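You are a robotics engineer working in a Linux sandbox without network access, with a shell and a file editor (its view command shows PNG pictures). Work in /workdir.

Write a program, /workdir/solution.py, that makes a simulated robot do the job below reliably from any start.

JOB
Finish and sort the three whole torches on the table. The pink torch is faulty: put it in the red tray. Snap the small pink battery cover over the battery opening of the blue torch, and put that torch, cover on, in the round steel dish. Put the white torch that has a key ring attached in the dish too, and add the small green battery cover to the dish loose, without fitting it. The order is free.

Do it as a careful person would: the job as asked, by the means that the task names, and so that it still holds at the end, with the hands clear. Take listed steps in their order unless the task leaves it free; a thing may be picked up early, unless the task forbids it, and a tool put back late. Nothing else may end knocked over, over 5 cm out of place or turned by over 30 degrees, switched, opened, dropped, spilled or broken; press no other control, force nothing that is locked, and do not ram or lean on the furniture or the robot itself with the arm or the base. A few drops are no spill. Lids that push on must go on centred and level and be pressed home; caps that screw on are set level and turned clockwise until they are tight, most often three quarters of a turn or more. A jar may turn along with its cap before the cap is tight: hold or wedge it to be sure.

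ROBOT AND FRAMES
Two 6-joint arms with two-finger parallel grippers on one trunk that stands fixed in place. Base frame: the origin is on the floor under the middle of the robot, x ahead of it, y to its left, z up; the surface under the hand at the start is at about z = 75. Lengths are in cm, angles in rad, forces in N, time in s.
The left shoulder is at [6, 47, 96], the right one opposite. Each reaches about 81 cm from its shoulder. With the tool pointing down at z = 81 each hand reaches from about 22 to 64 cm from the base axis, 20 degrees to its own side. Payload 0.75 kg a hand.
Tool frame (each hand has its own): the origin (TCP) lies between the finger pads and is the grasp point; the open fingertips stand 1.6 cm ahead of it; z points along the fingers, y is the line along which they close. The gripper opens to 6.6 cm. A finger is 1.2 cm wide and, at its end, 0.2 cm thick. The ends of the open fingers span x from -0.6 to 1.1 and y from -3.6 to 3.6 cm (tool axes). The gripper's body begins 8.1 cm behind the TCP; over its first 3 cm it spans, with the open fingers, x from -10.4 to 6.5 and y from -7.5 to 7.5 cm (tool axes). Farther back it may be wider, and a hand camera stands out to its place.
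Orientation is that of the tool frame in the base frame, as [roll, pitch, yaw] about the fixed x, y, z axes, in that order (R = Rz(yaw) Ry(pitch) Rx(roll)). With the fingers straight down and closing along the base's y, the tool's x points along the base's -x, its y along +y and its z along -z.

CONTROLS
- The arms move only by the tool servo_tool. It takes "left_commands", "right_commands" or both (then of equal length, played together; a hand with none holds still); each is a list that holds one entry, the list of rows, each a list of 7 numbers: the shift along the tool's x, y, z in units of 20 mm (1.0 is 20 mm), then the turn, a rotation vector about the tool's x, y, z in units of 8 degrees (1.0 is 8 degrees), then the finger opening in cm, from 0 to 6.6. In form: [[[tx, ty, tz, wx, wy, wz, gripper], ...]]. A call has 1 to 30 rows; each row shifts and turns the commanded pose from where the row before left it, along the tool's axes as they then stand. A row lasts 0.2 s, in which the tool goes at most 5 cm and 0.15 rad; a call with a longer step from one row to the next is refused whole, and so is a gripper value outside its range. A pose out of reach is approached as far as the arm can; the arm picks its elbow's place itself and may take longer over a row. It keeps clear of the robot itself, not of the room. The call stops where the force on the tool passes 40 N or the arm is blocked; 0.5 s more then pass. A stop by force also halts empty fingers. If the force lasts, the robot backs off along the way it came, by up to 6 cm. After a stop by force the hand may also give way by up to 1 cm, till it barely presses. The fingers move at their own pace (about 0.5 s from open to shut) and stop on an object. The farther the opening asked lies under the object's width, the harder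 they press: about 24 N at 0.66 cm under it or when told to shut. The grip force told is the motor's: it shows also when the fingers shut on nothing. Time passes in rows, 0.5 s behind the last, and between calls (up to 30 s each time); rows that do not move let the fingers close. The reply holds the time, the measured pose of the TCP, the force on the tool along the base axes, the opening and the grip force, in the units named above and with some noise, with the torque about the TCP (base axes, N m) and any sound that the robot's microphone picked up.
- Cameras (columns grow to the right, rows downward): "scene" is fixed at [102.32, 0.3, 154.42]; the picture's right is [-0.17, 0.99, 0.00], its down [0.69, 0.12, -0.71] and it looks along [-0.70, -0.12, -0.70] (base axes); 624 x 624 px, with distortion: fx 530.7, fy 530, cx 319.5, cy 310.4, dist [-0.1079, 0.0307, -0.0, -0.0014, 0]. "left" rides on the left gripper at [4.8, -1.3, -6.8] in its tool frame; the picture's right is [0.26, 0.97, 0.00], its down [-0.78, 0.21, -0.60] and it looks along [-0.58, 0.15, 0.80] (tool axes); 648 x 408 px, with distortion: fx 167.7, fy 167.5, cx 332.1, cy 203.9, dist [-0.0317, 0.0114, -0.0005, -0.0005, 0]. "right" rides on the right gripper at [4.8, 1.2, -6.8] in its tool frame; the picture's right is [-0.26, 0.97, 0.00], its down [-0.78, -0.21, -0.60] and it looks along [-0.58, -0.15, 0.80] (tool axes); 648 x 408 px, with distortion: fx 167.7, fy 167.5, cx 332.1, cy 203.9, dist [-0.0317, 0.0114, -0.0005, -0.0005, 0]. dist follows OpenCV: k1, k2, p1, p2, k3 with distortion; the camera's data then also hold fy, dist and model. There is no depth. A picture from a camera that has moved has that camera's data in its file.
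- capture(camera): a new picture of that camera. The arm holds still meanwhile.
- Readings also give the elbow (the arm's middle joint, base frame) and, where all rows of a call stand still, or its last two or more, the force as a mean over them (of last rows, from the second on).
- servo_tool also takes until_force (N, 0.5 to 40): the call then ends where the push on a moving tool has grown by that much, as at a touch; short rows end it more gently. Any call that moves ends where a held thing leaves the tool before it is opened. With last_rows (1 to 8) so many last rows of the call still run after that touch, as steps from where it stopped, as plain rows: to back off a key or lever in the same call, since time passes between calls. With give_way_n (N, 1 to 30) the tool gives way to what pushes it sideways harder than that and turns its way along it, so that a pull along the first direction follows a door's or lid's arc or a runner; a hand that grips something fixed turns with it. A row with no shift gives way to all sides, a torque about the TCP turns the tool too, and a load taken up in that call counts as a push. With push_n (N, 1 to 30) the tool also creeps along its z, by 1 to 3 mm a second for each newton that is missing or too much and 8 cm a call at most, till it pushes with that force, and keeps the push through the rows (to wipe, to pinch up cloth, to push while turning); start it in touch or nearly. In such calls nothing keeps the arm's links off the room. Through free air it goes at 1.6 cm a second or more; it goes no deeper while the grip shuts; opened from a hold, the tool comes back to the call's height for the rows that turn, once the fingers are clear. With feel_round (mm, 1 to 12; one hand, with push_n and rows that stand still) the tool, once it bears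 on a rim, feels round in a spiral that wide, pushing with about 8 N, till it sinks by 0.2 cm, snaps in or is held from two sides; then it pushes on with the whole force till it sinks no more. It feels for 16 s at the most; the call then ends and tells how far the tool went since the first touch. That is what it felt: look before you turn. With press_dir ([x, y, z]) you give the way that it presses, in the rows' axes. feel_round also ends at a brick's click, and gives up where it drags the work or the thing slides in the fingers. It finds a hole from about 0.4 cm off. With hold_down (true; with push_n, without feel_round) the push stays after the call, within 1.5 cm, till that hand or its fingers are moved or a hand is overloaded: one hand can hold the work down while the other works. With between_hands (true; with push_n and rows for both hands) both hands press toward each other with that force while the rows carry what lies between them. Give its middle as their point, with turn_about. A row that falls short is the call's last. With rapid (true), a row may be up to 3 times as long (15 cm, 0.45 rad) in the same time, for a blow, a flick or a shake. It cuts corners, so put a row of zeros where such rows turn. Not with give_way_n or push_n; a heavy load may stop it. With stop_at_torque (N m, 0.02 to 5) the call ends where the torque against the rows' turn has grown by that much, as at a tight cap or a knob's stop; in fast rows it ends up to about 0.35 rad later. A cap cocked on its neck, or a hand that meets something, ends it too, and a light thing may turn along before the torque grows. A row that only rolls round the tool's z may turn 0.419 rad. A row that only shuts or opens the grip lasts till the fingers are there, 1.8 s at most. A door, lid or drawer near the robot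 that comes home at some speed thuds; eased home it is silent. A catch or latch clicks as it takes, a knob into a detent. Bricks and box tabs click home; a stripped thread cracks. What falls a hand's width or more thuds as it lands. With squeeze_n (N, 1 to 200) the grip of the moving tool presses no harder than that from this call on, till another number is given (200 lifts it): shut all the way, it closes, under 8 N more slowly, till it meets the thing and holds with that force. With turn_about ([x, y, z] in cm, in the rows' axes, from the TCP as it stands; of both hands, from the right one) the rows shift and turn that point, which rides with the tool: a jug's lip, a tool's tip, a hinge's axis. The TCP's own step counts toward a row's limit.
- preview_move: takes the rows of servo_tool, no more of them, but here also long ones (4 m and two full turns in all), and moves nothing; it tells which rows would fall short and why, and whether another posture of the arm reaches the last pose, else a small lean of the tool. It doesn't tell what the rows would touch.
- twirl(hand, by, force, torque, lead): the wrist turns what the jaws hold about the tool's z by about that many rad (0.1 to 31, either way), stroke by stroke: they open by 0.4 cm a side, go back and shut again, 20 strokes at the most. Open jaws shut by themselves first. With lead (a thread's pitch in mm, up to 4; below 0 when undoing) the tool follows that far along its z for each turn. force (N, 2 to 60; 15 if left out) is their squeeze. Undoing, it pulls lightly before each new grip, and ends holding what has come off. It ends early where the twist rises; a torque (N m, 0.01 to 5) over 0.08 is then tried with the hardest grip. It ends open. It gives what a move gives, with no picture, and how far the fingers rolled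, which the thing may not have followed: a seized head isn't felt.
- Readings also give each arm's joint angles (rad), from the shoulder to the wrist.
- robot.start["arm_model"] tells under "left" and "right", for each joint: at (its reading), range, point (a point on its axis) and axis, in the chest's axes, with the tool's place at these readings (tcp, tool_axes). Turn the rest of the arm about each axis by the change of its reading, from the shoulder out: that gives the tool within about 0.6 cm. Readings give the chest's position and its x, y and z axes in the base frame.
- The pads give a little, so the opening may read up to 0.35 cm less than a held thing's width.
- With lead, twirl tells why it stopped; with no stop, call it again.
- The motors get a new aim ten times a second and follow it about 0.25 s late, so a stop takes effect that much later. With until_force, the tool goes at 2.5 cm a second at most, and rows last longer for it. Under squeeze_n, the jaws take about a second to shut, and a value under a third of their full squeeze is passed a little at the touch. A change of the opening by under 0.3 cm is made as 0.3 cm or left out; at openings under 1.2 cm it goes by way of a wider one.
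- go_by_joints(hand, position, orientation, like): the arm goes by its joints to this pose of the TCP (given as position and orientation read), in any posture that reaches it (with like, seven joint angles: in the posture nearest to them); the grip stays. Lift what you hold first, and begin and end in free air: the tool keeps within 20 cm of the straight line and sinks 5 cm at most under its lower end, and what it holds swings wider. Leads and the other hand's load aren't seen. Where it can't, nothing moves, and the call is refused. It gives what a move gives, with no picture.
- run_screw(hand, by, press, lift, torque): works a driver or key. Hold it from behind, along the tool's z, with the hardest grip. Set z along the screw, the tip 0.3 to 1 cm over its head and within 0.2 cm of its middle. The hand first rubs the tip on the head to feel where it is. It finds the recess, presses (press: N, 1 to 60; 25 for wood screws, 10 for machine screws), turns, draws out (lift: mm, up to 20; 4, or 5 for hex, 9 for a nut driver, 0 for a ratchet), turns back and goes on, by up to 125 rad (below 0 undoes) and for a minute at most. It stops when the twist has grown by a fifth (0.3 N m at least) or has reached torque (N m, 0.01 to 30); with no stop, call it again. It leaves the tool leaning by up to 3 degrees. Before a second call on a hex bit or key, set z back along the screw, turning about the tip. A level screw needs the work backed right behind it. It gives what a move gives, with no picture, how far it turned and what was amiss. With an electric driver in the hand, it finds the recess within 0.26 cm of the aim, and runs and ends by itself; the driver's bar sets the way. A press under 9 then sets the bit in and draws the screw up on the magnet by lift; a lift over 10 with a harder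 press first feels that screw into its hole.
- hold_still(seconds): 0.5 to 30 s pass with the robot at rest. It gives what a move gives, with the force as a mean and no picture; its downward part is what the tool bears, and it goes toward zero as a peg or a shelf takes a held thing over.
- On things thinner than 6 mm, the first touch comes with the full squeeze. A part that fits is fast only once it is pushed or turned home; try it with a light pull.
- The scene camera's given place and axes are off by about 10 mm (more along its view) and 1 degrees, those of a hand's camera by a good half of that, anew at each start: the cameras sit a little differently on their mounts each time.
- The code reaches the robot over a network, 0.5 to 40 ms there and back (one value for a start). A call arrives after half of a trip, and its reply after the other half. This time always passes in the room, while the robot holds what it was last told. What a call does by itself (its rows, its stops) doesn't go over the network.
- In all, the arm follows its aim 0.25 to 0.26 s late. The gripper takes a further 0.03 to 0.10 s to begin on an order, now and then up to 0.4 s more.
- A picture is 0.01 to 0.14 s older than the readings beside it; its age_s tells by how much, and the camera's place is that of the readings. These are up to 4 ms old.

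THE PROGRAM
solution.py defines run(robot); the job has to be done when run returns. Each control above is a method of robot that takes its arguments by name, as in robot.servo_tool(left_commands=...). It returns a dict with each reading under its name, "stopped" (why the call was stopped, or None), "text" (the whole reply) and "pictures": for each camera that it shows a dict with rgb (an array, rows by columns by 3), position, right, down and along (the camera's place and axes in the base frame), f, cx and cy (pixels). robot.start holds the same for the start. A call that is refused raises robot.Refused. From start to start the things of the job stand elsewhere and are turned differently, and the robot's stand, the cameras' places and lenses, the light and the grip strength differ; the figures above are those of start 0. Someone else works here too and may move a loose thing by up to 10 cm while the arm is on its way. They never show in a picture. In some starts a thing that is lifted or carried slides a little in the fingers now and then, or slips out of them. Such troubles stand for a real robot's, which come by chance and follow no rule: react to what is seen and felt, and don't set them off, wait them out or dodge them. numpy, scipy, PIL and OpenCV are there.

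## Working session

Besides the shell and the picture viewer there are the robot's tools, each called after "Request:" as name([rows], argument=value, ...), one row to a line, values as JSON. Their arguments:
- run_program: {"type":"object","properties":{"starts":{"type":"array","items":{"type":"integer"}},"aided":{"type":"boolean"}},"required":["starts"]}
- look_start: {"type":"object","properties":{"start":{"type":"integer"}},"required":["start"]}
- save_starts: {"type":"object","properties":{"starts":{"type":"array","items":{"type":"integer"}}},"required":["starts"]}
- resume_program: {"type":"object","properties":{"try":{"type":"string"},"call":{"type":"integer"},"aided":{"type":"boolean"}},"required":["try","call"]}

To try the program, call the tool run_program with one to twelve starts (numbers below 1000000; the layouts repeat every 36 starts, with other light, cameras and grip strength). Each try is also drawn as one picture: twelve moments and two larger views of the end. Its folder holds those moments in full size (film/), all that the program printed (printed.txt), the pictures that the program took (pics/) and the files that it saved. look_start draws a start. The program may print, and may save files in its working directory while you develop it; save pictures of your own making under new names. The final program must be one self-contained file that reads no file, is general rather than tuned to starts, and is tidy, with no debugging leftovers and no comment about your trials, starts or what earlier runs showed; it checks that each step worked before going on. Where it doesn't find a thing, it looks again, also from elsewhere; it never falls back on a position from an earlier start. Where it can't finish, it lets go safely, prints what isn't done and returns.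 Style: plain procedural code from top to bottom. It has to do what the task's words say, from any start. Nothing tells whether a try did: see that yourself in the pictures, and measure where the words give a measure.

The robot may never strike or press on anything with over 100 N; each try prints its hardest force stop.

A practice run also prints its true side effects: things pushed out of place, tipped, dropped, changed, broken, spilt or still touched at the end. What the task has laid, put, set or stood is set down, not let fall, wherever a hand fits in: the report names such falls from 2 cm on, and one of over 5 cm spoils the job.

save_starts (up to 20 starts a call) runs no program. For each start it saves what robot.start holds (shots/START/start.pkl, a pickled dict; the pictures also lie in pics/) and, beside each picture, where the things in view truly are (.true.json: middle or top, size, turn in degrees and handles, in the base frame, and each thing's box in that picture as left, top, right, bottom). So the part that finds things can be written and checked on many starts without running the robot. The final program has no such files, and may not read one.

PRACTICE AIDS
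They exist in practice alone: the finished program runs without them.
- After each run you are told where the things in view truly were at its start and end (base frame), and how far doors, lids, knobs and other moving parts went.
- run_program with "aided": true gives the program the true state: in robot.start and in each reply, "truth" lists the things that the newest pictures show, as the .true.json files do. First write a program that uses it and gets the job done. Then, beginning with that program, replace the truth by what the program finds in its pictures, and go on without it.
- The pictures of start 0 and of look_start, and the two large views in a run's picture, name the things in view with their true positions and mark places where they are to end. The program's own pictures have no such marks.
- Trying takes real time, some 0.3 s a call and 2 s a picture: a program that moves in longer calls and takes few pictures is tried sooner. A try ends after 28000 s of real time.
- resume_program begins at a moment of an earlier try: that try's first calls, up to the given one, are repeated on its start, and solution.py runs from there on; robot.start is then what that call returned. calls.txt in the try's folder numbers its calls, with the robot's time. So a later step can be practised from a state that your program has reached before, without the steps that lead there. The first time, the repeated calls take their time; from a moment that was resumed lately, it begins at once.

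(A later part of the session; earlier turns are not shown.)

```bash
cd /workdir/dev; cat reg.py fing.py shape.py models.py
```

```text
# ---------------------------------------------------------------- locating cameras by the table's print

def print_of(view):
    """The warm print of the table against its cool ground; glare and grey things cancel out."""
    if "print" not in view:
        rgb = view["rgb"].astype(np.float32)
        view["print"] = cv2.GaussianBlur(np.clip(rgb[..., 0] - rgb[..., 2], -30, 110), (0, 0), 0.6)
    return view["print"]


def top_view(view, grid):
    """The print seen from straight above, and the size (cm) of a pixel there: infinite where unseen."""
    pixels = project(view, grid)
    cell = grid[1, 0, 0] - grid[0, 0, 0]
    du, dv = np.gradient(pixels[..., 0], cell), np.gradient(pixels[..., 1], cell)
    area = np.abs(du[0] * dv[1] - du[1] * dv[0])
    spread = np.sqrt(du[0] ** 2 + du[1] ** 2 + dv[0] ** 2 + dv[1] ** 2)
    coarse = spread / np.maximum(area, 1e-6)
    seen = inside(view, pixels)
    if "hidden" in view:
        seen &= sample(view["hidden"], pixels) == 0
    image = sample(print_of(view), pixels)
    image = image - cv2.GaussianBlur(image, (0, 0), 1.5 / cell)
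    return image, np.where(seen, coarse, np.inf)


def match_views(view, other, search):
    """Pixel pairs that show the same bit of table in both views, looked for within `search` cm."""
    height = min(view["pose"][2, 3], other["pose"][2, 3]) - TABLE
    cell = float(np.clip(height / 130, 0.08, 0.2))
    lower = view if view["pose"][2, 3] < other["pose"][2, 3] else other
    middle = lower["pose"][:2, 3] + 0.4 * height * lower["pose"][:2, 2]
    count = int(2 * min(2.0 * height, 45) / cell)
    grid = level_grid(middle - count * cell / 2, (count, count), cell, TABLE)
    image, coarse = top_view(view, grid)
    other_image, other_coarse = top_view(other, grid)
    half, reach = 16, int(search / cell) + 2
    window = np.ones((2 * half + 1, 2 * half + 1), np.uint8)
    usable = cv2.erode((np.maximum(coarse, other_coarse) < 0.6).astype(np.uint8), window)
    here, there = [], []
    for i in range(half + reach, count - half - reach, 18):
        for j in range(half + reach, count - half - reach, 18):
            patch = image[i - half:i + half + 1, j - half:j + half + 1]
            if not usable[i, j] or patch.std() < 5:
                continue
            wide = half + reach
            score = cv2.matchTemplate(other_image[i - wide:i + wide + 1, j - wide:j + wide + 1], patch,
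                                      cv2.TM_CCOEFF_NORMED)
            a, b = np.unravel_index(score.argmax(), score.shape)
            if score[a, b] < 0.65 or not (0 < a < 2 * reach and 0 < b < 2 * reach):
                continue
            peak = score[a - 1:a + 2, b - 1:b + 2].astype(float)
            mixed = (peak[0, 0] + peak[2, 2] - peak[0, 2] - peak[2, 0]) / 4
            bend = -np.array([[peak[0, 1] + peak[2, 1] - 2 * peak[1, 1], mixed],
                              [mixed, peak[1, 0] + peak[1, 2] - 2 * peak[1, 1]]])
            weak, strong = np.linalg.eigvalsh(bend)
            if weak < 0.1 * strong or weak <= 0:
                continue
            fine = np.linalg.solve(bend, [(peak[2, 1] - peak[0, 1]) / 2, (peak[1, 2] - peak[1, 0]) / 2])
            here.append(grid[i, j])
            there.append(grid[i, j] + cell * np.array([a - reach + fine[0], b - reach + fine[1], 0]))
    if not here:
        return np.zeros((0, 2)), np.zeros((0, 2))
    return project(view, np.array(here)), project(other, np.array(there))


def transfer_errors(view, pose, other_pose, pixels, other_rays):
    """How far (px) table points seen by another camera land from their matches in the view."""
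    return project(view, on_level(other_pose, other_rays, TABLE), pose) - pixels


def robust(errors, scale):
    """Errors rescaled so that their squares add up to a Cauchy loss."""
    size2 = (errors ** 2).sum(-1, keepdims=True) / scale ** 2 + 1e-9
    return (errors / scale * np.sqrt(np.log1p(size2) / size2)).ravel()


def locate(view, others, search):
    """Refines the view's pose against views already located; returns how many matches agree with it."""
    agreeing = 0
    for reach, scale in ((search, 3.0), (min(search, 1.0), 1.0), (0.3, 0.5)):
        pixels, points = [], []
        for other in others:
            here, there = match_views(view, other, reach)
            if len(here):
                pixels.append(here)
                points.append(on_level(other["pose"], rays(other, there), TABLE))
        if sum(map(len, pixels)) < 10:
            return 0
        pixels, points = np.vstack(pixels), np.vstack(points)
        start, first = view["pose"], np.zeros(6)
        if reach > 1.0:
            found, spin, shift, _ = cv2.solvePnPRansac(points, pixels, view["lens"], view["dist"],
                                                       iterationsCount=1000, reprojectionError=3.0,
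                                                       flags=cv2.SOLVEPNP_SQPNP)
            if found:
                first = gap(start, inv(frame(shift.ravel(), turn(spin.ravel()))))
            if np.linalg.norm(first[:3]) > 6 or np.linalg.norm(first[3:]) > 0.25:
                first = np.zeros(6)

        def misfit(step):
            errors = project(view, points, nudged(start, step)) - pixels
            return np.r_[robust(errors, scale), step[:3] / 2, step[3:] / 0.1]

        view["pose"] = nudged(start, least_squares(misfit, first, x_scale=[1, 1, 1, .05, .05, .05], method="lm").x)
        agreeing = int((np.linalg.norm(project(view, points) - pixels, axis=1) < 1.0).sum())
    return agreeing


def adjust(views, slack):
    """Refines all poses together, so that the table comes out level; slack holds each view's
    likely distance from its given pose (cm and rad)."""
    pairs = []
    for i, view in enumerate(views):
        for j in range(i):
            here, there = match_views(view, views[j], 0.4)
            if len(here) >= 10:
                pairs.append((i, j, here, there, rays(view, here), rays(views[j], there)))
    for _ in range(8):
        normal, slope = np.zeros((6 * len(views),) * 2), np.zeros(6 * len(views))
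        for i, view in enumerate(views):
            weight = np.repeat(slack[i], 3) ** -2.0
            normal[6 * i:6 * i + 6, 6 * i:6 * i + 6] += np.diag(weight)
            slope[6 * i:6 * i + 6] += weight * gap(view["given"], view["pose"])
        for i, j, here, there, rays_here, rays_there in pairs:
            def errors(step):
                one, two = nudged(views[i]["pose"], step[:6]), nudged(views[j]["pose"], step[6:])
                forth = transfer_errors(views[i], one, two, here, rays_there)
                back = transfer_errors(views[j], two, one, there, rays_here)
                return forth, back

            forth, back = errors(np.zeros(12))
            coarser = ((forth ** 2).sum(1) < (back ** 2).sum(1))[:, None]
            now = np.where(coarser, forth, back)
            weight = np.repeat(1 / (0.3 ** 2 + (now ** 2).sum(1)), 2) / 4
            jacobian = np.array([(np.where(coarser, *errors(step)) - now).ravel() / 1e-5
                                 for step in np.eye(12) * 1e-5]).T
            index = np.r_[6 * i:6 * i + 6, 6 * j:6 * j + 6]
            normal[np.ix_(index, index)] += jacobian.T @ (weight[:, None] * jacobian)
            slope[index] += jacobian.T @ (weight * now.ravel())
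        for view, step in zip(views, np.linalg.solve(normal, -slope).reshape(-1, 6)):
            view["pose"] = nudged(view["pose"], step)
    return pairs


# ---------------------------------------------------------------- where a hand camera sits on its gripper

# Outline of the finger on the tool's +y side with the jaws shut, as its camera sees it: up the outer
# edge to the tip, across the tip's end, and down the far edge of the pad (tool frame, cm).
FINGER_OUTLINE = np.array([[0.947, 1.365, -1.0], [0.507, 0.043, 1.6], [-0.507, 0.017, 1.6], [-2.12, 0.445, -3.0]])
TIP = 1.6               # the fingertips stand this far ahead of the tool's origin


def finger_edges(opening):
    """Points along both fingers' outlines, a second point a little further along each, and the finger's side."""
    points, onward, sides = [], [], []
    for side in (-1, 1):
        corners = (FINGER_OUTLINE + [0, opening / 2, 0]) * [1, side, 1]
        for first, second, count in zip(corners, corners[1:], (16, 6, 16)):
            for part in np.linspace(0.22, 0.85, count):
                points.append(first + part * (second - first))
                onward.append(first + (part + 0.01) * (second - first))
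                sides.append(side)
    return np.array(points), np.array(onward), np.array(sides)


def edge_normals(view, pose, edges):
    """Pixels of the finger edges, and the directions in the picture that lead off the fingers."""
    pixels = project(view, edges[0], pose)
    along = project(view, edges[1], pose) - pixels
    along /= np.linalg.norm(along, axis=1, keepdims=True)
    return pixels, np.c_[-along[:, 1], along[:, 0]] * edges[2][:, None]


def steepest_rise(image, pixels, normals, reach):
    """For each pixel, how far along its normal the image rises most steeply, and by how much per pixel."""
    offsets = np.arange(-reach - 2, reach + 2.01, 0.25)
    profiles = sample(image, pixels[:, None] + normals[:, None] * offsets[:, None])
    slopes = gaussian_filter1d(profiles, 3, axis=1, order=1, mode="nearest")[:, 7:-7] * 4
    best, rows = slopes[:, 1:-1].argmax(1) + 1, np.arange(len(pixels))
    before, peak, after = (slopes[rows, best + shift] for shift in (-1, 0, 1))
    fine = np.clip((after - before) / np.maximum(2 * (2 * peak - before - after), 1e-6), -1, 1)
    return offsets[7:-7][best] + 0.25 * fine, peak


def fit_mount(shots, given):
    """The camera's pose in the tool frame from (view, opening) pairs that show the dark fingers against
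    something lighter, and the share of their edges that it explains."""
    images = [view["rgb"].astype(np.float32).mean(2) for view, _ in shots]
    edges = [finger_edges(opening) for _, opening in shots]
    span = np.arange(-2.55, 2.56, 0.17)
    shifts = np.stack(np.meshgrid(span, span[6:-6], span), -1).reshape(-1, 3)
    contrast = np.zeros(len(shifts))
    for (view, _), image, edge in zip(shots, images, edges):
        normals = edge_normals(view, given, edge)[1][::2]
        pixels = project(view, edge[0][::2] - shifts[:, None], given)
        soft = cv2.GaussianBlur(np.clip(image, 40, 160), (0, 0), 2.5)
        contrast += (sample(soft, pixels + 3 * normals) - sample(soft, pixels - 3 * normals)).sum(1)
    mount = nudged(given, np.r_[shifts[contrast.argmax()], 0, 0, 0])
    for reach in (6, 3, 2):
        found = []
        for (view, _), image, edge in zip(shots, images, edges):
            pixels, normals = edge_normals(view, mount, edge)
            offsets, strength = steepest_rise(image, pixels, normals, reach)
            found.append((view, edge[0], pixels + normals * offsets[:, None], normals, strength > 4))

        def misses(step):
            return np.concatenate([(((project(view, points, nudged(given, step)) - seen) * normals).sum(1)
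                                    + step[6])[clear] for view, points, seen, normals, clear in found])

        step = least_squares(lambda step: np.r_[robust(misses(step)[:, None], 0.4), step[3:6] / 0.004, step[6] / 0.2],
                             np.r_[gap(given, mount), 0], x_scale=[1, 1, 1, .05, .05, .05, 5]).x
        mount = nudged(given, step)
    return mount, (np.abs(misses(step)) < 0.8).sum() / sum(len(edge[0]) for edge in edges)


# ---------------------------------------------------------------- shapes and their outlines in a picture

def make_shape(sections, squareness, window=()):
    """A body given by its cross-sections (x, half width, bottom, top), and the corners of a dark window in it."""
    sections = np.array(sections, float)
    arc = np.r_[0, np.cumsum(np.linalg.norm(np.diff(sections, axis=0), axis=1))]
    x, half, bottom, top = PchipInterpolator(arc, sections)(np.linspace(0, arc[-1], 48)).T[:, :, None]
    around = np.arange(-1, 34) * np.pi / 16
    cos, sin = (np.sign(c) * np.abs(c) ** (2 / squareness) for c in (np.cos(around), np.sin(around)))
    points = np.stack([x + 0 * cos, half * cos, (top + bottom) / 2 + (top - bottom) / 2 * sin], -1)
    normals = np.cross(np.gradient(points, axis=1), np.gradient(points, axis=0))
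    points, normals = points[:, 1:-1], normals[:, 1:-1]
    normals /= np.linalg.norm(normals, axis=-1, keepdims=True) + 1e-12
    ends = np.ones_like(normals[:1]) * [1, 0, 0]
    return {"points": np.vstack([points[:1], points, points[-1:]]), "normals": np.vstack([-ends, normals, ends]),
            "window": along_edges([*window, *window[:1]], 0.07), "skin": points[np.r_[0:47:3, 47], ::2].reshape(-1, 3),
            "parts": [(1.0, points[np.r_[first:min(first + 6, 47):2, min(first + 6, 47)], ::2].reshape(-1, 3))
                      for first in range(0, 47, 6)]}


def make_vessel(rim, floor, wall_shade):
    """An open vessel given by the corners of its rim and of its floor, anticlockwise from above."""
    rings = np.linspace(floor, rim, 8)
    count = int(np.linalg.norm(rings[-1, 1] - rings[-1, 0]) / 0.4) + 1
    skin = np.linspace(rings, np.roll(rings, 1, axis=1), count, endpoint=False)
    return {"points": np.zeros((0, 0, 3)), "normals": np.zeros((0, 0, 3)), "window": along_edges([*rim, rim[0]], 0.4),
            "skin": skin.reshape(-1, 3), "mouth": np.vstack([skin[:, -1].reshape(-1, 3) * [part, part, 1]
                                                             for part in np.arange(0.1, 1, 0.15)]),
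            "parts": [(wall_shade, rings[-1]), (1.0, rings[0])]}


def along_edges(corners, spacing):
    """Points along a chain of straight edges, clear of the corners, each with the edge's direction."""
    found = [np.zeros((0, 6))]
    for first, second in zip(np.array(corners), np.array(corners)[1:]):
        length = np.linalg.norm(second - first)
        parts = np.linspace(0.2, 0.8, int(0.6 * length / spacing) + 2)[:, None]
        found.append(np.c_[first + parts * (second - first), np.ones_like(parts) * (second - first) / length])
    return np.vstack(found)


def outline(shape, pose, view):
    """The edges of a shape, in its own frame, as the camera sees them: points and directions."""
    eye = carry(inv(pose), view["pose"][:3, 3])
    facing = ((shape["points"] - eye) * shape["normals"]).sum(-1)
    both, found = np.concatenate([shape["points"], shape["normals"]], -1), []
    for here, there in ((np.s_[:-1], np.s_[1:]), (np.s_[:, :-1], np.s_[:, 1:])):
        turning = facing[here] * facing[there] < 0
        part = (facing[here] / (facing[here] - facing[there] + 1e-12))[turning][:, None]
        found.append(both[here][turning] * (1 - part) + both[there][turning] * part)
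    found = np.vstack(found)
    along = np.cross(found[:, 3:], found[:, :3] - eye)
    along /= np.linalg.norm(along, axis=1, keepdims=True) + 1e-9
    return np.vstack([np.c_[found[:, :3], along], shape["window"]])


def edge_pixels(view, pose, edges):
    """Pixels of edge points, and the directions in the picture that lead off the thing."""
    pixels = project(view, carry(pose, edges[:, :3]))
    along = project(view, carry(pose, edges[:, :3] + 0.02 * edges[:, 3:])) - pixels
    along /= np.linalg.norm(along, axis=1, keepdims=True) + 1e-9
    return pixels, np.c_[-along[:, 1], along[:, 0]]


def fit_pose(shape, pose, views, image_of, slack, reaches=(6, 3, 2, 2)):
    """Moves a shape, within its slack, onto the edges at which image_of(view) falls off.
    Returns the pose and the share of the outline that was found."""
    start, step, slack = pose, np.zeros(6), np.array(slack, float)
    images = [-image_of(view) for view in views]
    for reach in reaches:
        found, count = [], 0
        for view, image in zip(views, images):
            edges = outline(shape, pose, view)
            pixels, normals = edge_pixels(view, pose, edges)
            offsets, strength = steepest_rise(image, pixels, normals, reach)
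            clear = (strength > 10) & inside(view, pixels, 3)
            found.append((view, edges[clear, :3], (pixels + normals * offsets[:, None])[clear], normals[clear]))
            count += len(edges)

        def misses(step):
            return np.concatenate([((project(view, carry(nudged(start, step), points)) - seen) * normals).sum(1)
                                   for view, points, seen, normals in found])

        step = least_squares(lambda step: np.r_[robust(misses(step)[:, None], 0.2 * reach) / 2, step / slack],
                             step, x_scale=[1, 1, 1, .3, .3, .3], method="lm").x
        pose = nudged(start, step)
    return pose, (np.abs(misses(step)) < 0.8).sum() / max(count, 1)


# ---------------------------------------------------------------- the things

# Cross-sections (x, half width, bottom, top) in cm. A torch's x runs from its tail to its lens and its z
# through the battery opening; a cover's x runs from its round end, with the screw hole, to its square end.
TORCH_SECTIONS = [(-3.15, 0.1, -0.18, 0.19), (-3.0, 0.5, -0.66, 0.83), (-2.6, 0.84, -1.16, 1.33),
                  (-2.0, 1.07, -1.44, 1.64), (-1.2, 1.18, -1.52, 1.76), (-0.4, 1.17, -1.54, 1.74),
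                  (0.3, 1.06, -1.35, 1.5), (0.8, 1.03, -1.0, 1.21), (1.3, 1.145, -1.0, 1.27),
                  (2.2, 1.3, -1.11, 1.37), (3.15, 1.3, -1.3, 1.44)]
COVER_SECTIONS = [(-1.8, 0.03, 0.01, 0.07), (-1.7, 0.33, -0.03, 0.2), (-1.4, 0.52, -0.04, 0.25),
                  (-0.8, 0.62, -0.1, 0.36), (0.0, 0.635, -0.1, 0.38), (1.0, 0.615, -0.08, 0.35),
                  (1.65, 0.57, -0.04, 0.29), (1.8, 0.35, -0.04, 0.23)]
OPENING = [(-1.777, 0.414, 1.53), (-0.169, 0.414, 1.53), (-0.169, -0.414, 1.53), (-1.777, -0.414, 1.53)]
TORCH = make_shape(TORCH_SECTIONS, 2.25)
OPEN_TORCH = make_shape(TORCH_SECTIONS, 2.25, OPENING)
COVER = make_shape(COVER_SECTIONS, 2.6)
STANDING = frame([0, 0, 1.5], turn([0, np.radians(7), 0]))      # a torch on its narrow side
SEAT = frame([-1.02, 0, 1.6])                                    # the fitted cover in the torch's frame


def on_table(x, y, yaw):
    return frame([x, y, TABLE], turn([0, 0, yaw]))


def bright_blue(view):
    return view["rgb"][..., 2].astype(np.float32)


def pinkness(view):
    return view["rgb"].astype(np.float32) @ np.float32([1.5, -3, 1.5])


def redness(view):
    return view["rgb"].astype(np.float32) @ np.float32([1, -1, 0])


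def circle(radius, z):
    return [(radius * np.cos(angle), radius * np.sin(angle), z) for angle in np.arange(36) * np.pi / 18]


def oblong(length, width, z):
    return [(x * length / 2, y * width / 2, z) for x, y in ((1, 1), (-1, 1), (-1, -1), (1, -1))]


DISH = make_vessel(circle(5.95, 3.3), circle(4.55, 0.1), 0.4)
TRAY = make_vessel(oblong(11.7, 13.7, 3.4), oblong(10, 12, 0), 1.0)
LYING = [frame([0, 0, 1.2], turn([roll, 0, 0])) for roll in (1.7, -1.7)]
ON_LENS = frame([0, 0, 3.15], turn([0, np.pi / 2, 0]))
ALL_ROUND = np.radians(np.arange(0, 360, 15))


def make_things():
    """What is known of each thing beforehand; its pose is None until it has been seen."""
    torch = {"shape": TORCH, "rests": [STANDING, *LYING], "yaws": ALL_ROUND, "length": 6.3, "level": 1.4, "cell": 0.22,
             "image": bright_blue, "waist": [-1.1, 0, 0.1], "flat": False}
    cover = {"shape": COVER, "rests": [np.eye(4)], "yaws": ALL_ROUND, "length": 3.6, "level": 0.2, "cell": 0.16,
             "image": bright_blue, "waist": [-0.2, 0, 0.15], "flat": True}
    vessel = {"rests": [np.eye(4)], "level": 3.3, "cell": 0.3}
    things = {"dish": dict(vessel, shape=DISH, colour="white", yaws=ALL_ROUND[:1], length=13, image=bright_blue),
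              "tray": dict(vessel, shape=TRAY, colour="red", yaws=ALL_ROUND[:12], length=17, image=redness),
              "pink torch": dict(torch, colour="pink"), "blue torch": dict(torch, colour="blue"),
              "white torch": dict(torch, colour="white"),
              "pink cover": dict(cover, colour="pink"), "green cover": dict(cover, colour="green")}
    return {name: dict(thing, name=name, pose=None, misses=[]) for name, thing in things.items()}
```

```bash
cd /workdir/dev; cat col.py find.py see.py plan.py
```

```text
# ---------------------------------------------------------------- colours

GROUND = np.array([56, 57, 63.0])           # the table's dark ground in neutral light
HUES = [("white", 240, 241, 239), ("white", 244, 244, 233), ("blue", 198, 228, 246), ("blue", 140, 180, 215), ("pink", 245, 211, 228),
        ("pink", 215, 160, 185), ("pink", 150, 90, 112), ("green", 140, 224, 166), ("green", 80, 165, 105),
        ("red", 232, 100, 88), ("red", 175, 50, 42), ("other", 240, 230, 192), ("other", 125, 105, 80),
        ("other", 100, 130, 205), ("other", 100, 170, 50), ("other", 100, 160, 160)]


def colour_cast(view):
    """The tint of the picture, from the darker half of the table's ground."""
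    pixels = project(view, level_grid((20, -45), (100, 180), 0.5, TABLE))
    seen = sample(cv2.blur(view["rgb"].astype(np.float32), (3, 3)), pixels)[inside(view, pixels)]
    if len(seen) < 100:
        return np.ones(3)
    coolness = (seen[:, 2] - seen[:, 0]) / (seen.sum(1) + 30)
    low, high = np.quantile(coolness, [0.7, 0.92])
    cast = np.median(seen[(coolness >= low) & (coolness <= high)], axis=0) / GROUND
    return cast / cast.mean()


def colour_masks(view):
    """For each colour, how light the picture is where it has that colour; "burnt" is too bright to tell."""
    if "masks" not in view:
        rgb = cv2.GaussianBlur(view["rgb"].astype(np.float32), (0, 0), 0.6) + 1
        cast, misses = colour_cast(view), []
        for _, *hue in HUES:
            hue = np.float32(hue * cast)
            expected = rgb[..., hue.argmin(), None] * (hue / hue.min())
            misses.append(np.log(np.minimum(expected, 255) / rgb).std(-1) + (expected[..., hue.argmax()] > 380))
        misses[0] -= 0.004
        misses[1] -= 0.006
        names = np.array([hue[0] for hue in HUES])[np.argmin(misses, axis=0)]
        light = np.clip((rgb.max(-1) - 85) / 170, 0, 1)
        view["masks"] = {name: light * (names == name) for name in ("white", "blue", "pink", "green", "red", "other")}
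        view["masks"]["burnt"] = view["masks"]["white"] * (rgb.max(-1) > 245)
    return view["masks"]


# ---------------------------------------------------------------- finding things

def silhouette(shape, pose, eye, level, cell, half):
    """How a shape looks from the eye, drawn on a level in a grid of that cell size round the shape's origin."""
    image = np.zeros((2 * half + 1,) * 2, np.uint8)
    for shade, points in shape["parts"]:
        outward = carry(pose, points) - eye
        flat = (eye + outward * ((level - eye[2]) / outward[:, 2:]))[:, :2] - pose[:2, 3]
        hull = cv2.convexHull(np.int32((flat[:, ::-1] / cell + half) * 16))
        cv2.fillConvexPoly(image, hull, int(255 * shade), cv2.LINE_8, 4)
    return image.astype(np.float32) / 255


def match_silhouettes(view, thing, middle, reach):
    """How well the thing's colour and silhouette match within reach (cm) of a place.
    Returns a grid of places, and the scores by way of resting, yaw and place."""
    masks, colour, cell = colour_masks(view), thing["colour"], thing["cell"]
    level, half = TABLE + thing["level"], int(0.5 * thing["length"] / cell) + 10
    count = np.int32(np.multiply(reach, [1, 1]) / cell) + half
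    grid = level_grid(np.array(middle[:2]) - count * cell, 2 * count + 1, cell, level)
    pixels = project(view, grid)
    seen = np.float32(inside(view, pixels))
    own = sample(masks[colour], pixels) * seen
    image = own if colour in ("white", "red") else own + sample(masks["burnt"], pixels) * seen
    spot = (int(thing["length"] / 2 / cell),) * 2
    tinted = cv2.blur(own, spot) > 0.12 * cv2.blur(image, spot)
    disc = cv2.getStructuringElement(cv2.MORPH_ELLIPSE, (9, 9))
    scores = []
    for rest in thing["rests"]:
        for yaw in thing["yaws"]:
            drawn = silhouette(thing["shape"], on_table(*middle[:2], yaw) @ rest, view["pose"][:3, 3], level, cell, half)
            near = cv2.dilate(np.float32(drawn > 0), disc)
            near /= near.sum()
            drawn -= (drawn * near).sum()
            mean, square, product = (cv2.filter2D(source, -1, kernel) for source, kernel in
                                     ((image, near), (image ** 2, near), (image, drawn * near)))
            spread = np.sqrt((np.maximum(square - mean ** 2, 0) + 0.01) * (drawn ** 2 * near).sum())
            scores.append((tinted * product / spread)[half:-half, half:-half])
    grid = grid[half:-half, half:-half, :2]
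    return grid, np.reshape(scores, (len(thing["rests"]), len(thing["yaws"]), *grid.shape[:2]))


def identify(view, thing, place):
    """The thing's pose near a place, either end first and resting in any of its ways, and its merit (0 to 1)."""
    grid, scores = match_silhouettes(view, thing, place, 1.5)
    yaws, found = thing["yaws"], []
    best_yaw = yaws[scores.max((0, 2, 3)).argmax()]
    for rest, by_yaw in zip(thing["rests"], scores):
        for end in (0, np.pi):
            options = by_yaw * (np.cos(yaws - best_yaw - end) > 0.8)[:, None, None]
            k, i, j = np.unravel_index(options.argmax(), options.shape)
            if options[k, i, j] > max(scores.max() - 0.15, 0):
                pose, share = refit(view, thing, on_table(*grid[i, j], yaws[k]) @ rest)
                found.append(((options[k, i, j] + share) / 2, pose))
    return max(found, key=lambda pair: pair[0], default=(0, None))


def refit(view, thing, pose):
    """A thing's pose on the table brought onto its outline, and the share of the outline that was found."""
    size = view["lens"][0, 0] / np.linalg.norm(view["pose"][:3, 3] - pose[:3, 3])
    return fit_pose(thing["shape"], pose, [view], thing["image"], [1, 1, 0.03, 0.02, 0.02, 0.3],
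                    (max(0.5 * size, 3), 3, 2, 2))


def search(view, thing, middle, reach):
    """The likeliest poses of the thing within reach of a place, with their merits, best first."""
    grid, scores = match_silhouettes(view, thing, middle, reach)
    best, found = scores.max((0, 1)), []
    least = max(best.max() - 0.15, 0.45)
    while best.max() > least and len(found) < 4:
        place = grid[np.unravel_index(best.argmax(), best.shape)]
        best[np.linalg.norm(grid - place, axis=-1) < 0.7 * thing["length"]] = 0
        found.append(identify(view, thing, place))
    return sorted((pair for pair in found if pair[0] > 0.55), key=lambda pair: -pair[0])


# ---------------------------------------------------------------- looking with a hand

def snap_view(arm):
    """A picture from the hand's camera, posed as the arm believes."""
    view = make_view(arm["robot"].capture(camera=arm["side"])["pictures"][arm["side"]])
    arm["read"] = view["given"] @ inv(arm["given mount"])
    solved = solve_joints(arm["chain"], arm["read"], arm["joints"])
    arm["joints"] = arm["joints"] if solved is None else solved
    view["given"], view["pose"] = arm["read"] @ arm["mount"], tool_pose(arm) @ arm["mount"]
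    return view


def look(world, arm):
    """A picture located on the table's print, which also tells where the tool truly is."""
    view = snap_view(arm)
    believed = view["pose"]
    nearest = min(world["map"][1:], key=lambda other: np.linalg.norm(other["pose"][:2, 3] - believed[:2, 3]))
    for search in (1.5, 4.0):
        view["pose"] = believed
        view["located"] = locate(view, [world["map"][0], nearest], search) >= 25
        if view["located"]:
            arm["drift"] = gap(arm["read"], view["pose"] @ inv(arm["mount"]))
            return view
    view["pose"] = believed
    return view


def scene_view(world):
    view = make_view(world["robot"].capture(camera="scene")["pictures"]["scene"])
    view["pose"] = world["map"][0]["pose"]
    return view


def park(arm):
    """Takes a hand up and aside, where it hides nothing from the scene camera."""
    place = hand([28, 36 if arm["side"] == "left" else -38, 100], 0)
    if np.linalg.norm(gap(tool_pose(arm), place)[:3]) > 4:
        now = tool_pose(arm)
        clear = raised(now, max(TABLE + 14 - now[2, 3], 0.1))
        if not move(arm, clear, place):
            move(arm, place)


def calibrate(arm):
    """Finds the camera's place on the gripper from the fingers, held up against the wall."""
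    side = 1 if arm["side"] == "left" else -1
    move(arm, hand([48, 20 * side, 103], -0.55 * side, [0.85, -0.52 * side]))
    shots = []
    for opening in (2.5, WIDE):
        set_grip(arm, opening)
        shots.append((snap_view(arm), arm["opening"]))
    arm["mount"], share = fit_mount(shots, arm["given mount"])
    return share


def survey(world):
    """Calibrates both hands, and ties pictures from them and from the scene camera into one map."""
    scene = make_view(world["robot"].start["pictures"]["scene"])
    views = [scene]
    for arm, side in zip(world["arms"], (1, -1)):
        move(arm, hand([30, 24 * side, 102], 0))
    for arm, side in zip(world["arms"], (1, -1)):
        calibrate(arm)
        for x, y, z in ((46, 16, 95), (32, 8, 92), (32, 30, 95)):
            move(arm, hand([x, y * side, z], -0.5 * side))
            view = snap_view(arm)
            if locate(view, [scene], 6) >= 30:
                views.append(view)
        park(arm)
    adjust(views, [(0.8, 0.012)] + [(1.0, 0.08)] * (len(views) - 1))
    world["map"] = views


# ---------------------------------------------------------------- planning grips and places
# A grip style is (end, pitch, roll): the end of the thing toward which the hand's camera lies, the lean
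# of the fingers toward the thing's +x, and their lean across it (rad).

TORCH_STYLES = [(end, pitch, roll) for end in (1, -1) for pitch in np.radians([0, 15, -15, 30, -30])
                for roll in np.radians([0, 8, -8, 15, -15, 21, -21, 26, -26, 30, -30, 34, -34, 38, -38, 42, -42])]
COVER_STYLES = [(end, pitch, 0) for end in (1, -1) for pitch in np.radians([0, 12, -12, 24, -24])]
FROM_TAIL = [(1, np.radians(40), 0)]             # leaves the battery opening free for the other hand
FROM_SQUARE_END = [(-1, np.radians(-24), 0)]     # faces that grip
HOVER = 9.0                                      # how far back the hand looks before it takes a thing
CARRY = 4.7                                      # height of a carried thing's lowest point
OUT_OF_REACH = 100.0                             # the cost of a pose that can't be had
MIDDLE = np.array([32.0, -2.0])                  # both arms reach here with ease
TRUNK_EDGE = np.array([17.5, 83.3])              # x and z of the upper front edge of the robot's trunk


def hand_points(opening):
    """Points on the fingers and on the gripper's body, in the tool frame."""
    fingers = [(x, side * (opening / 2 + y), TIP - back) for back in np.arange(0, 9.7, 0.6) for side in (-1, 1)
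               for x in np.linspace(-0.5 - min(0.35 * back, 2), 0.5 + 0.17 * back, 3)
               for y in (0, min(0.2 + 0.45 * back, 3))]
    rail = [(x, y, -8.1) for x in (-4, -2, 0, 2.5) for y in np.linspace(-7.5, 7.5, 11)]
    housing = [(x, y, -8.1) for x in np.linspace(-10.4, 6.5, 13) for y in np.linspace(-3, 3, 5)]
    housing += [(-10.4, y, z) for z in (-9.5, -11) for y in np.linspace(-3, 3, 5)]
    return np.array(fingers + rail + housing)


def heading(pose):
    return np.arctan2(pose[1, 0], pose[0, 0])


def is_on_lens(pose):
    return pose[2, 0] < -0.7


def is_standing(pose):
    return pose[2, 2] > 0.8


def rest_of(thing, pose):
    """The way of resting that comes nearest to a pose; for a torch on its lens, standing."""
    return STANDING if is_on_lens(pose) else max(thing["rests"], key=lambda rest: rest[2, :3] @ pose[2, :3])


def make_grip(thing, pose, style):
    """The tool's pose in the thing's frame for a grip style, with the thing's width and the opening to come with."""
    rest = rest_of(thing, pose)
    end, pitch, roll = style
    tool = frame(carry(rest, thing["waist"]), turn([roll, 0, 0]) @ hand(np.zeros(3), np.pi * (end > 0), [pitch, 0])[:3, :3])
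    skin = thing["shape"]["skin"]
    width = np.ptp(carry(inv(tool) @ rest, skin[np.abs(skin[:, 0] - thing["waist"][0]) < 0.8])[:, 1])
    opening = width + 1.4 - abs(roll)
    tool = backed(tool, 0.7)
    lowest = carry(tool, [(x, y * (opening / 2 + 0.2), TIP) for x in (-0.5, 0.5) for y in (-1, 1)])[:, 2].min()
    tool = backed(tool, max((0 if thing["flat"] else 0.25 - 0.4 * abs(roll)) - lowest, 0) / -tool[2, 2])
    return {"tool": inv(rest) @ tool, "width": width, "opening": opening, "rest": rest, "style": style}


def is_within(thing, vessel):
    return (thing["pose"] is not None and vessel["pose"] is not None
            and np.linalg.norm(thing["pose"][:2, 3] - vessel["pose"][:2, 3]) < 5)


def obstacles(world, besides, target=None):
    """A search tree over the known things and the hands that hold one, besides one thing.
    A vessel counts as filled to its rim unless it is the target or has that thing in it."""
    clouds = [np.zeros((1, 3))]
    for thing in world["things"].values():
        if thing["pose"] is not None and thing is not besides:
            clouds.append(carry(thing["pose"], thing["shape"]["skin"]))
            if "mouth" in thing["shape"] and thing is not target and not is_within(besides, thing):
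                clouds.append(carry(thing["pose"], thing["shape"]["mouth"]))
    for arm in world["arms"]:
        if arm["load"] and arm["load"]["thing"] is not besides:
            clouds.append(carry(tool_pose(arm), hand_points(arm["opening"])))
    return cKDTree(np.vstack(clouds))


def crowding(tree, points, margin):
    return float((np.maximum(1 - tree.query(points, distance_upper_bound=margin)[0] / margin, 0) ** 2).sum())


def pose_cost(arm, pose, points, tree):
    """How awkward a tool pose is: far out, crowded, or with the gripper's body over the table's outskirts."""
    body = carry(pose, points)
    off_trunk = np.linalg.norm(np.maximum(body[:, ::2] - TRUNK_EDGE, 0), axis=1).min()
    if stretch(arm, pose) > 0.985 or off_trunk < 0.8 or body[points[:, 2] < -2, 2].min() < TABLE + 0.8:
        return OUT_OF_REACH
    outlying = np.linalg.norm(carry(pose, [-10, 0, -8])[:2] - MIDDLE) - np.linalg.norm(pose[:2, 3] - MIDDLE)
    return ((max(stretch(arm, pose) - 0.89, 0) / 0.06) ** 2 + max(3 - off_trunk, 0) ** 2
            + 0.02 * (outlying + 16) + crowding(tree, body, 1.0))


def cheapest(arm, options):
    """Of (cost, tool poses, anything) the cheapest whose poses the joints can take, or None."""
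    for option in sorted((option for option in options if option[0] < OUT_OF_REACH), key=lambda option: option[0]):
        if all(joints_for(arm, pose) is not None for pose in option[1]):
            return option
    return None


def best_grip(arm, thing, pose, styles, tree):
    """The cost of the best of these styles for taking a thing at a pose, and that grip."""
    options = []
    for style in styles:
        grip = make_grip(thing, pose, style)
        tool, points = pose @ grip["tool"], hand_points(grip["opening"])
        cost = pose_cost(arm, tool, points, tree) + (len(styles) > 1) * (3 * style[1] ** 2 + 10 * style[2] ** 2)
        if pose_cost(arm, backed(tool, HOVER), points, tree) < OUT_OF_REACH:
            options.append((cost, (tool, backed(tool, HOVER), raised(tool, CARRY)), grip))
    best = cheapest(arm, options)
    return (best[0], best[2]) if best else (OUT_OF_REACH, None)


def lowest_point(load, tool):
    return carry(tool @ load["pose"], load["thing"]["shape"]["skin"])[:, 2].min()


def table_places(world, thing, rest, yaws=ALL_ROUND[::2], rate=lambda pose, tree: 0):
    """Poses for a thing on free spots that both arms reach, each with its cost; rate adds that of what follows."""
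    tree, places = obstacles(world, thing), []
    for spot in level_grid((28, -16), (7, 15), 2.0, TABLE).reshape(-1, 3):
        room = tree.query(spot + [0, 0, 2])[0]
        for yaw in yaws if room > 0.5 * thing["length"] + 1.2 else ():
            pose = on_table(*spot[:2], yaw) @ rest
            places.append((0.04 * np.linalg.norm(spot[:2] - MIDDLE) + 0.2 * max(7 - room, 0) + rate(pose, tree), pose))
    return sorted((place for place in places if place[0] < OUT_OF_REACH), key=lambda place: place[0])


def place_on_table(world, arm, places):
    """The one of these places at which the arm best sets its load down, or None."""
    load = arm["load"]
    tree, points, options = obstacles(world, load["thing"]), hand_points(arm["opening"] + 1), []
    for cost, pose in places[:400]:
        tool = pose @ inv(load["pose"])
        cost += pose_cost(arm, tool, points, tree) + 0.1 * np.linalg.norm(gap(tool_pose(arm), tool)[3:])
        options.append((cost, (tool, raised(tool, CARRY)), pose))
    best = cheapest(arm, options)
    return best[2] if best else None


def place_in_vessel(world, arm, vessel, aside):
    """The tool pose for setting the load down in a vessel, pointing away from the arm and `aside` (cm) of the
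    middle, or None where the arm doesn't reach it."""
    load = arm["load"]
    tree, points, options = obstacles(world, load["thing"], vessel), hand_points(arm["opening"] + 0.6), []
    middle = vessel["pose"][:2, 3]
    outward = middle - arm["chain"]["points"][0, :2]
    outward /= np.linalg.norm(outward)
    across = np.array([-outward[1], outward[0]])
    yaw, lean = yaw_and_lean(load["rest"] @ load["tool"])
    for swing in ALL_ROUND:
        for kept, extra in ((1, 0), (0.65, 0), (0.3, 0), (0.3, 0.15), (0.3, 0.3), (0, 0), (0, 0.45)):
            tool = hand(np.zeros(3), yaw + swing, kept * turn([0, 0, swing])[:2, :2] @ lean + extra * outward)
            pose = tool @ load["pose"]
            height = TABLE + 0.35 - lowest_point(load, tool)
            fall = height + pose[2, 3] - TABLE - load["thing"]["level"]
            astray = 3 * (pose[:2, 0] @ across) ** 2 + 0.15 * abs(wrapped(yaw + swing - yaw_and_lean(tool_pose(arm))[0])) + 1.5 * max(fall - 0.4, 0) ** 2
            for step in ((0, 0), (0.8, 0), (-0.8, 0), (0, 0.6), (0, -0.6)) if astray < 6 else ():
                spot = middle + step[0] * outward + (aside + step[1]) * across
                tool = frame([*(spot - pose[:2, 3]), height], tool[:3, :3])
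                cost = pose_cost(arm, tool, points, tree) + astray + 0.3 * np.linalg.norm(step)
                cost += 0.3 * crowding(tree, carry(tool @ load["pose"], load["thing"]["shape"]["skin"]), 0.5)
                options.append((cost, (tool, raised(tool, CARRY)), None))
    best = cheapest(arm, options)
    return best[1][0] if best else None
```

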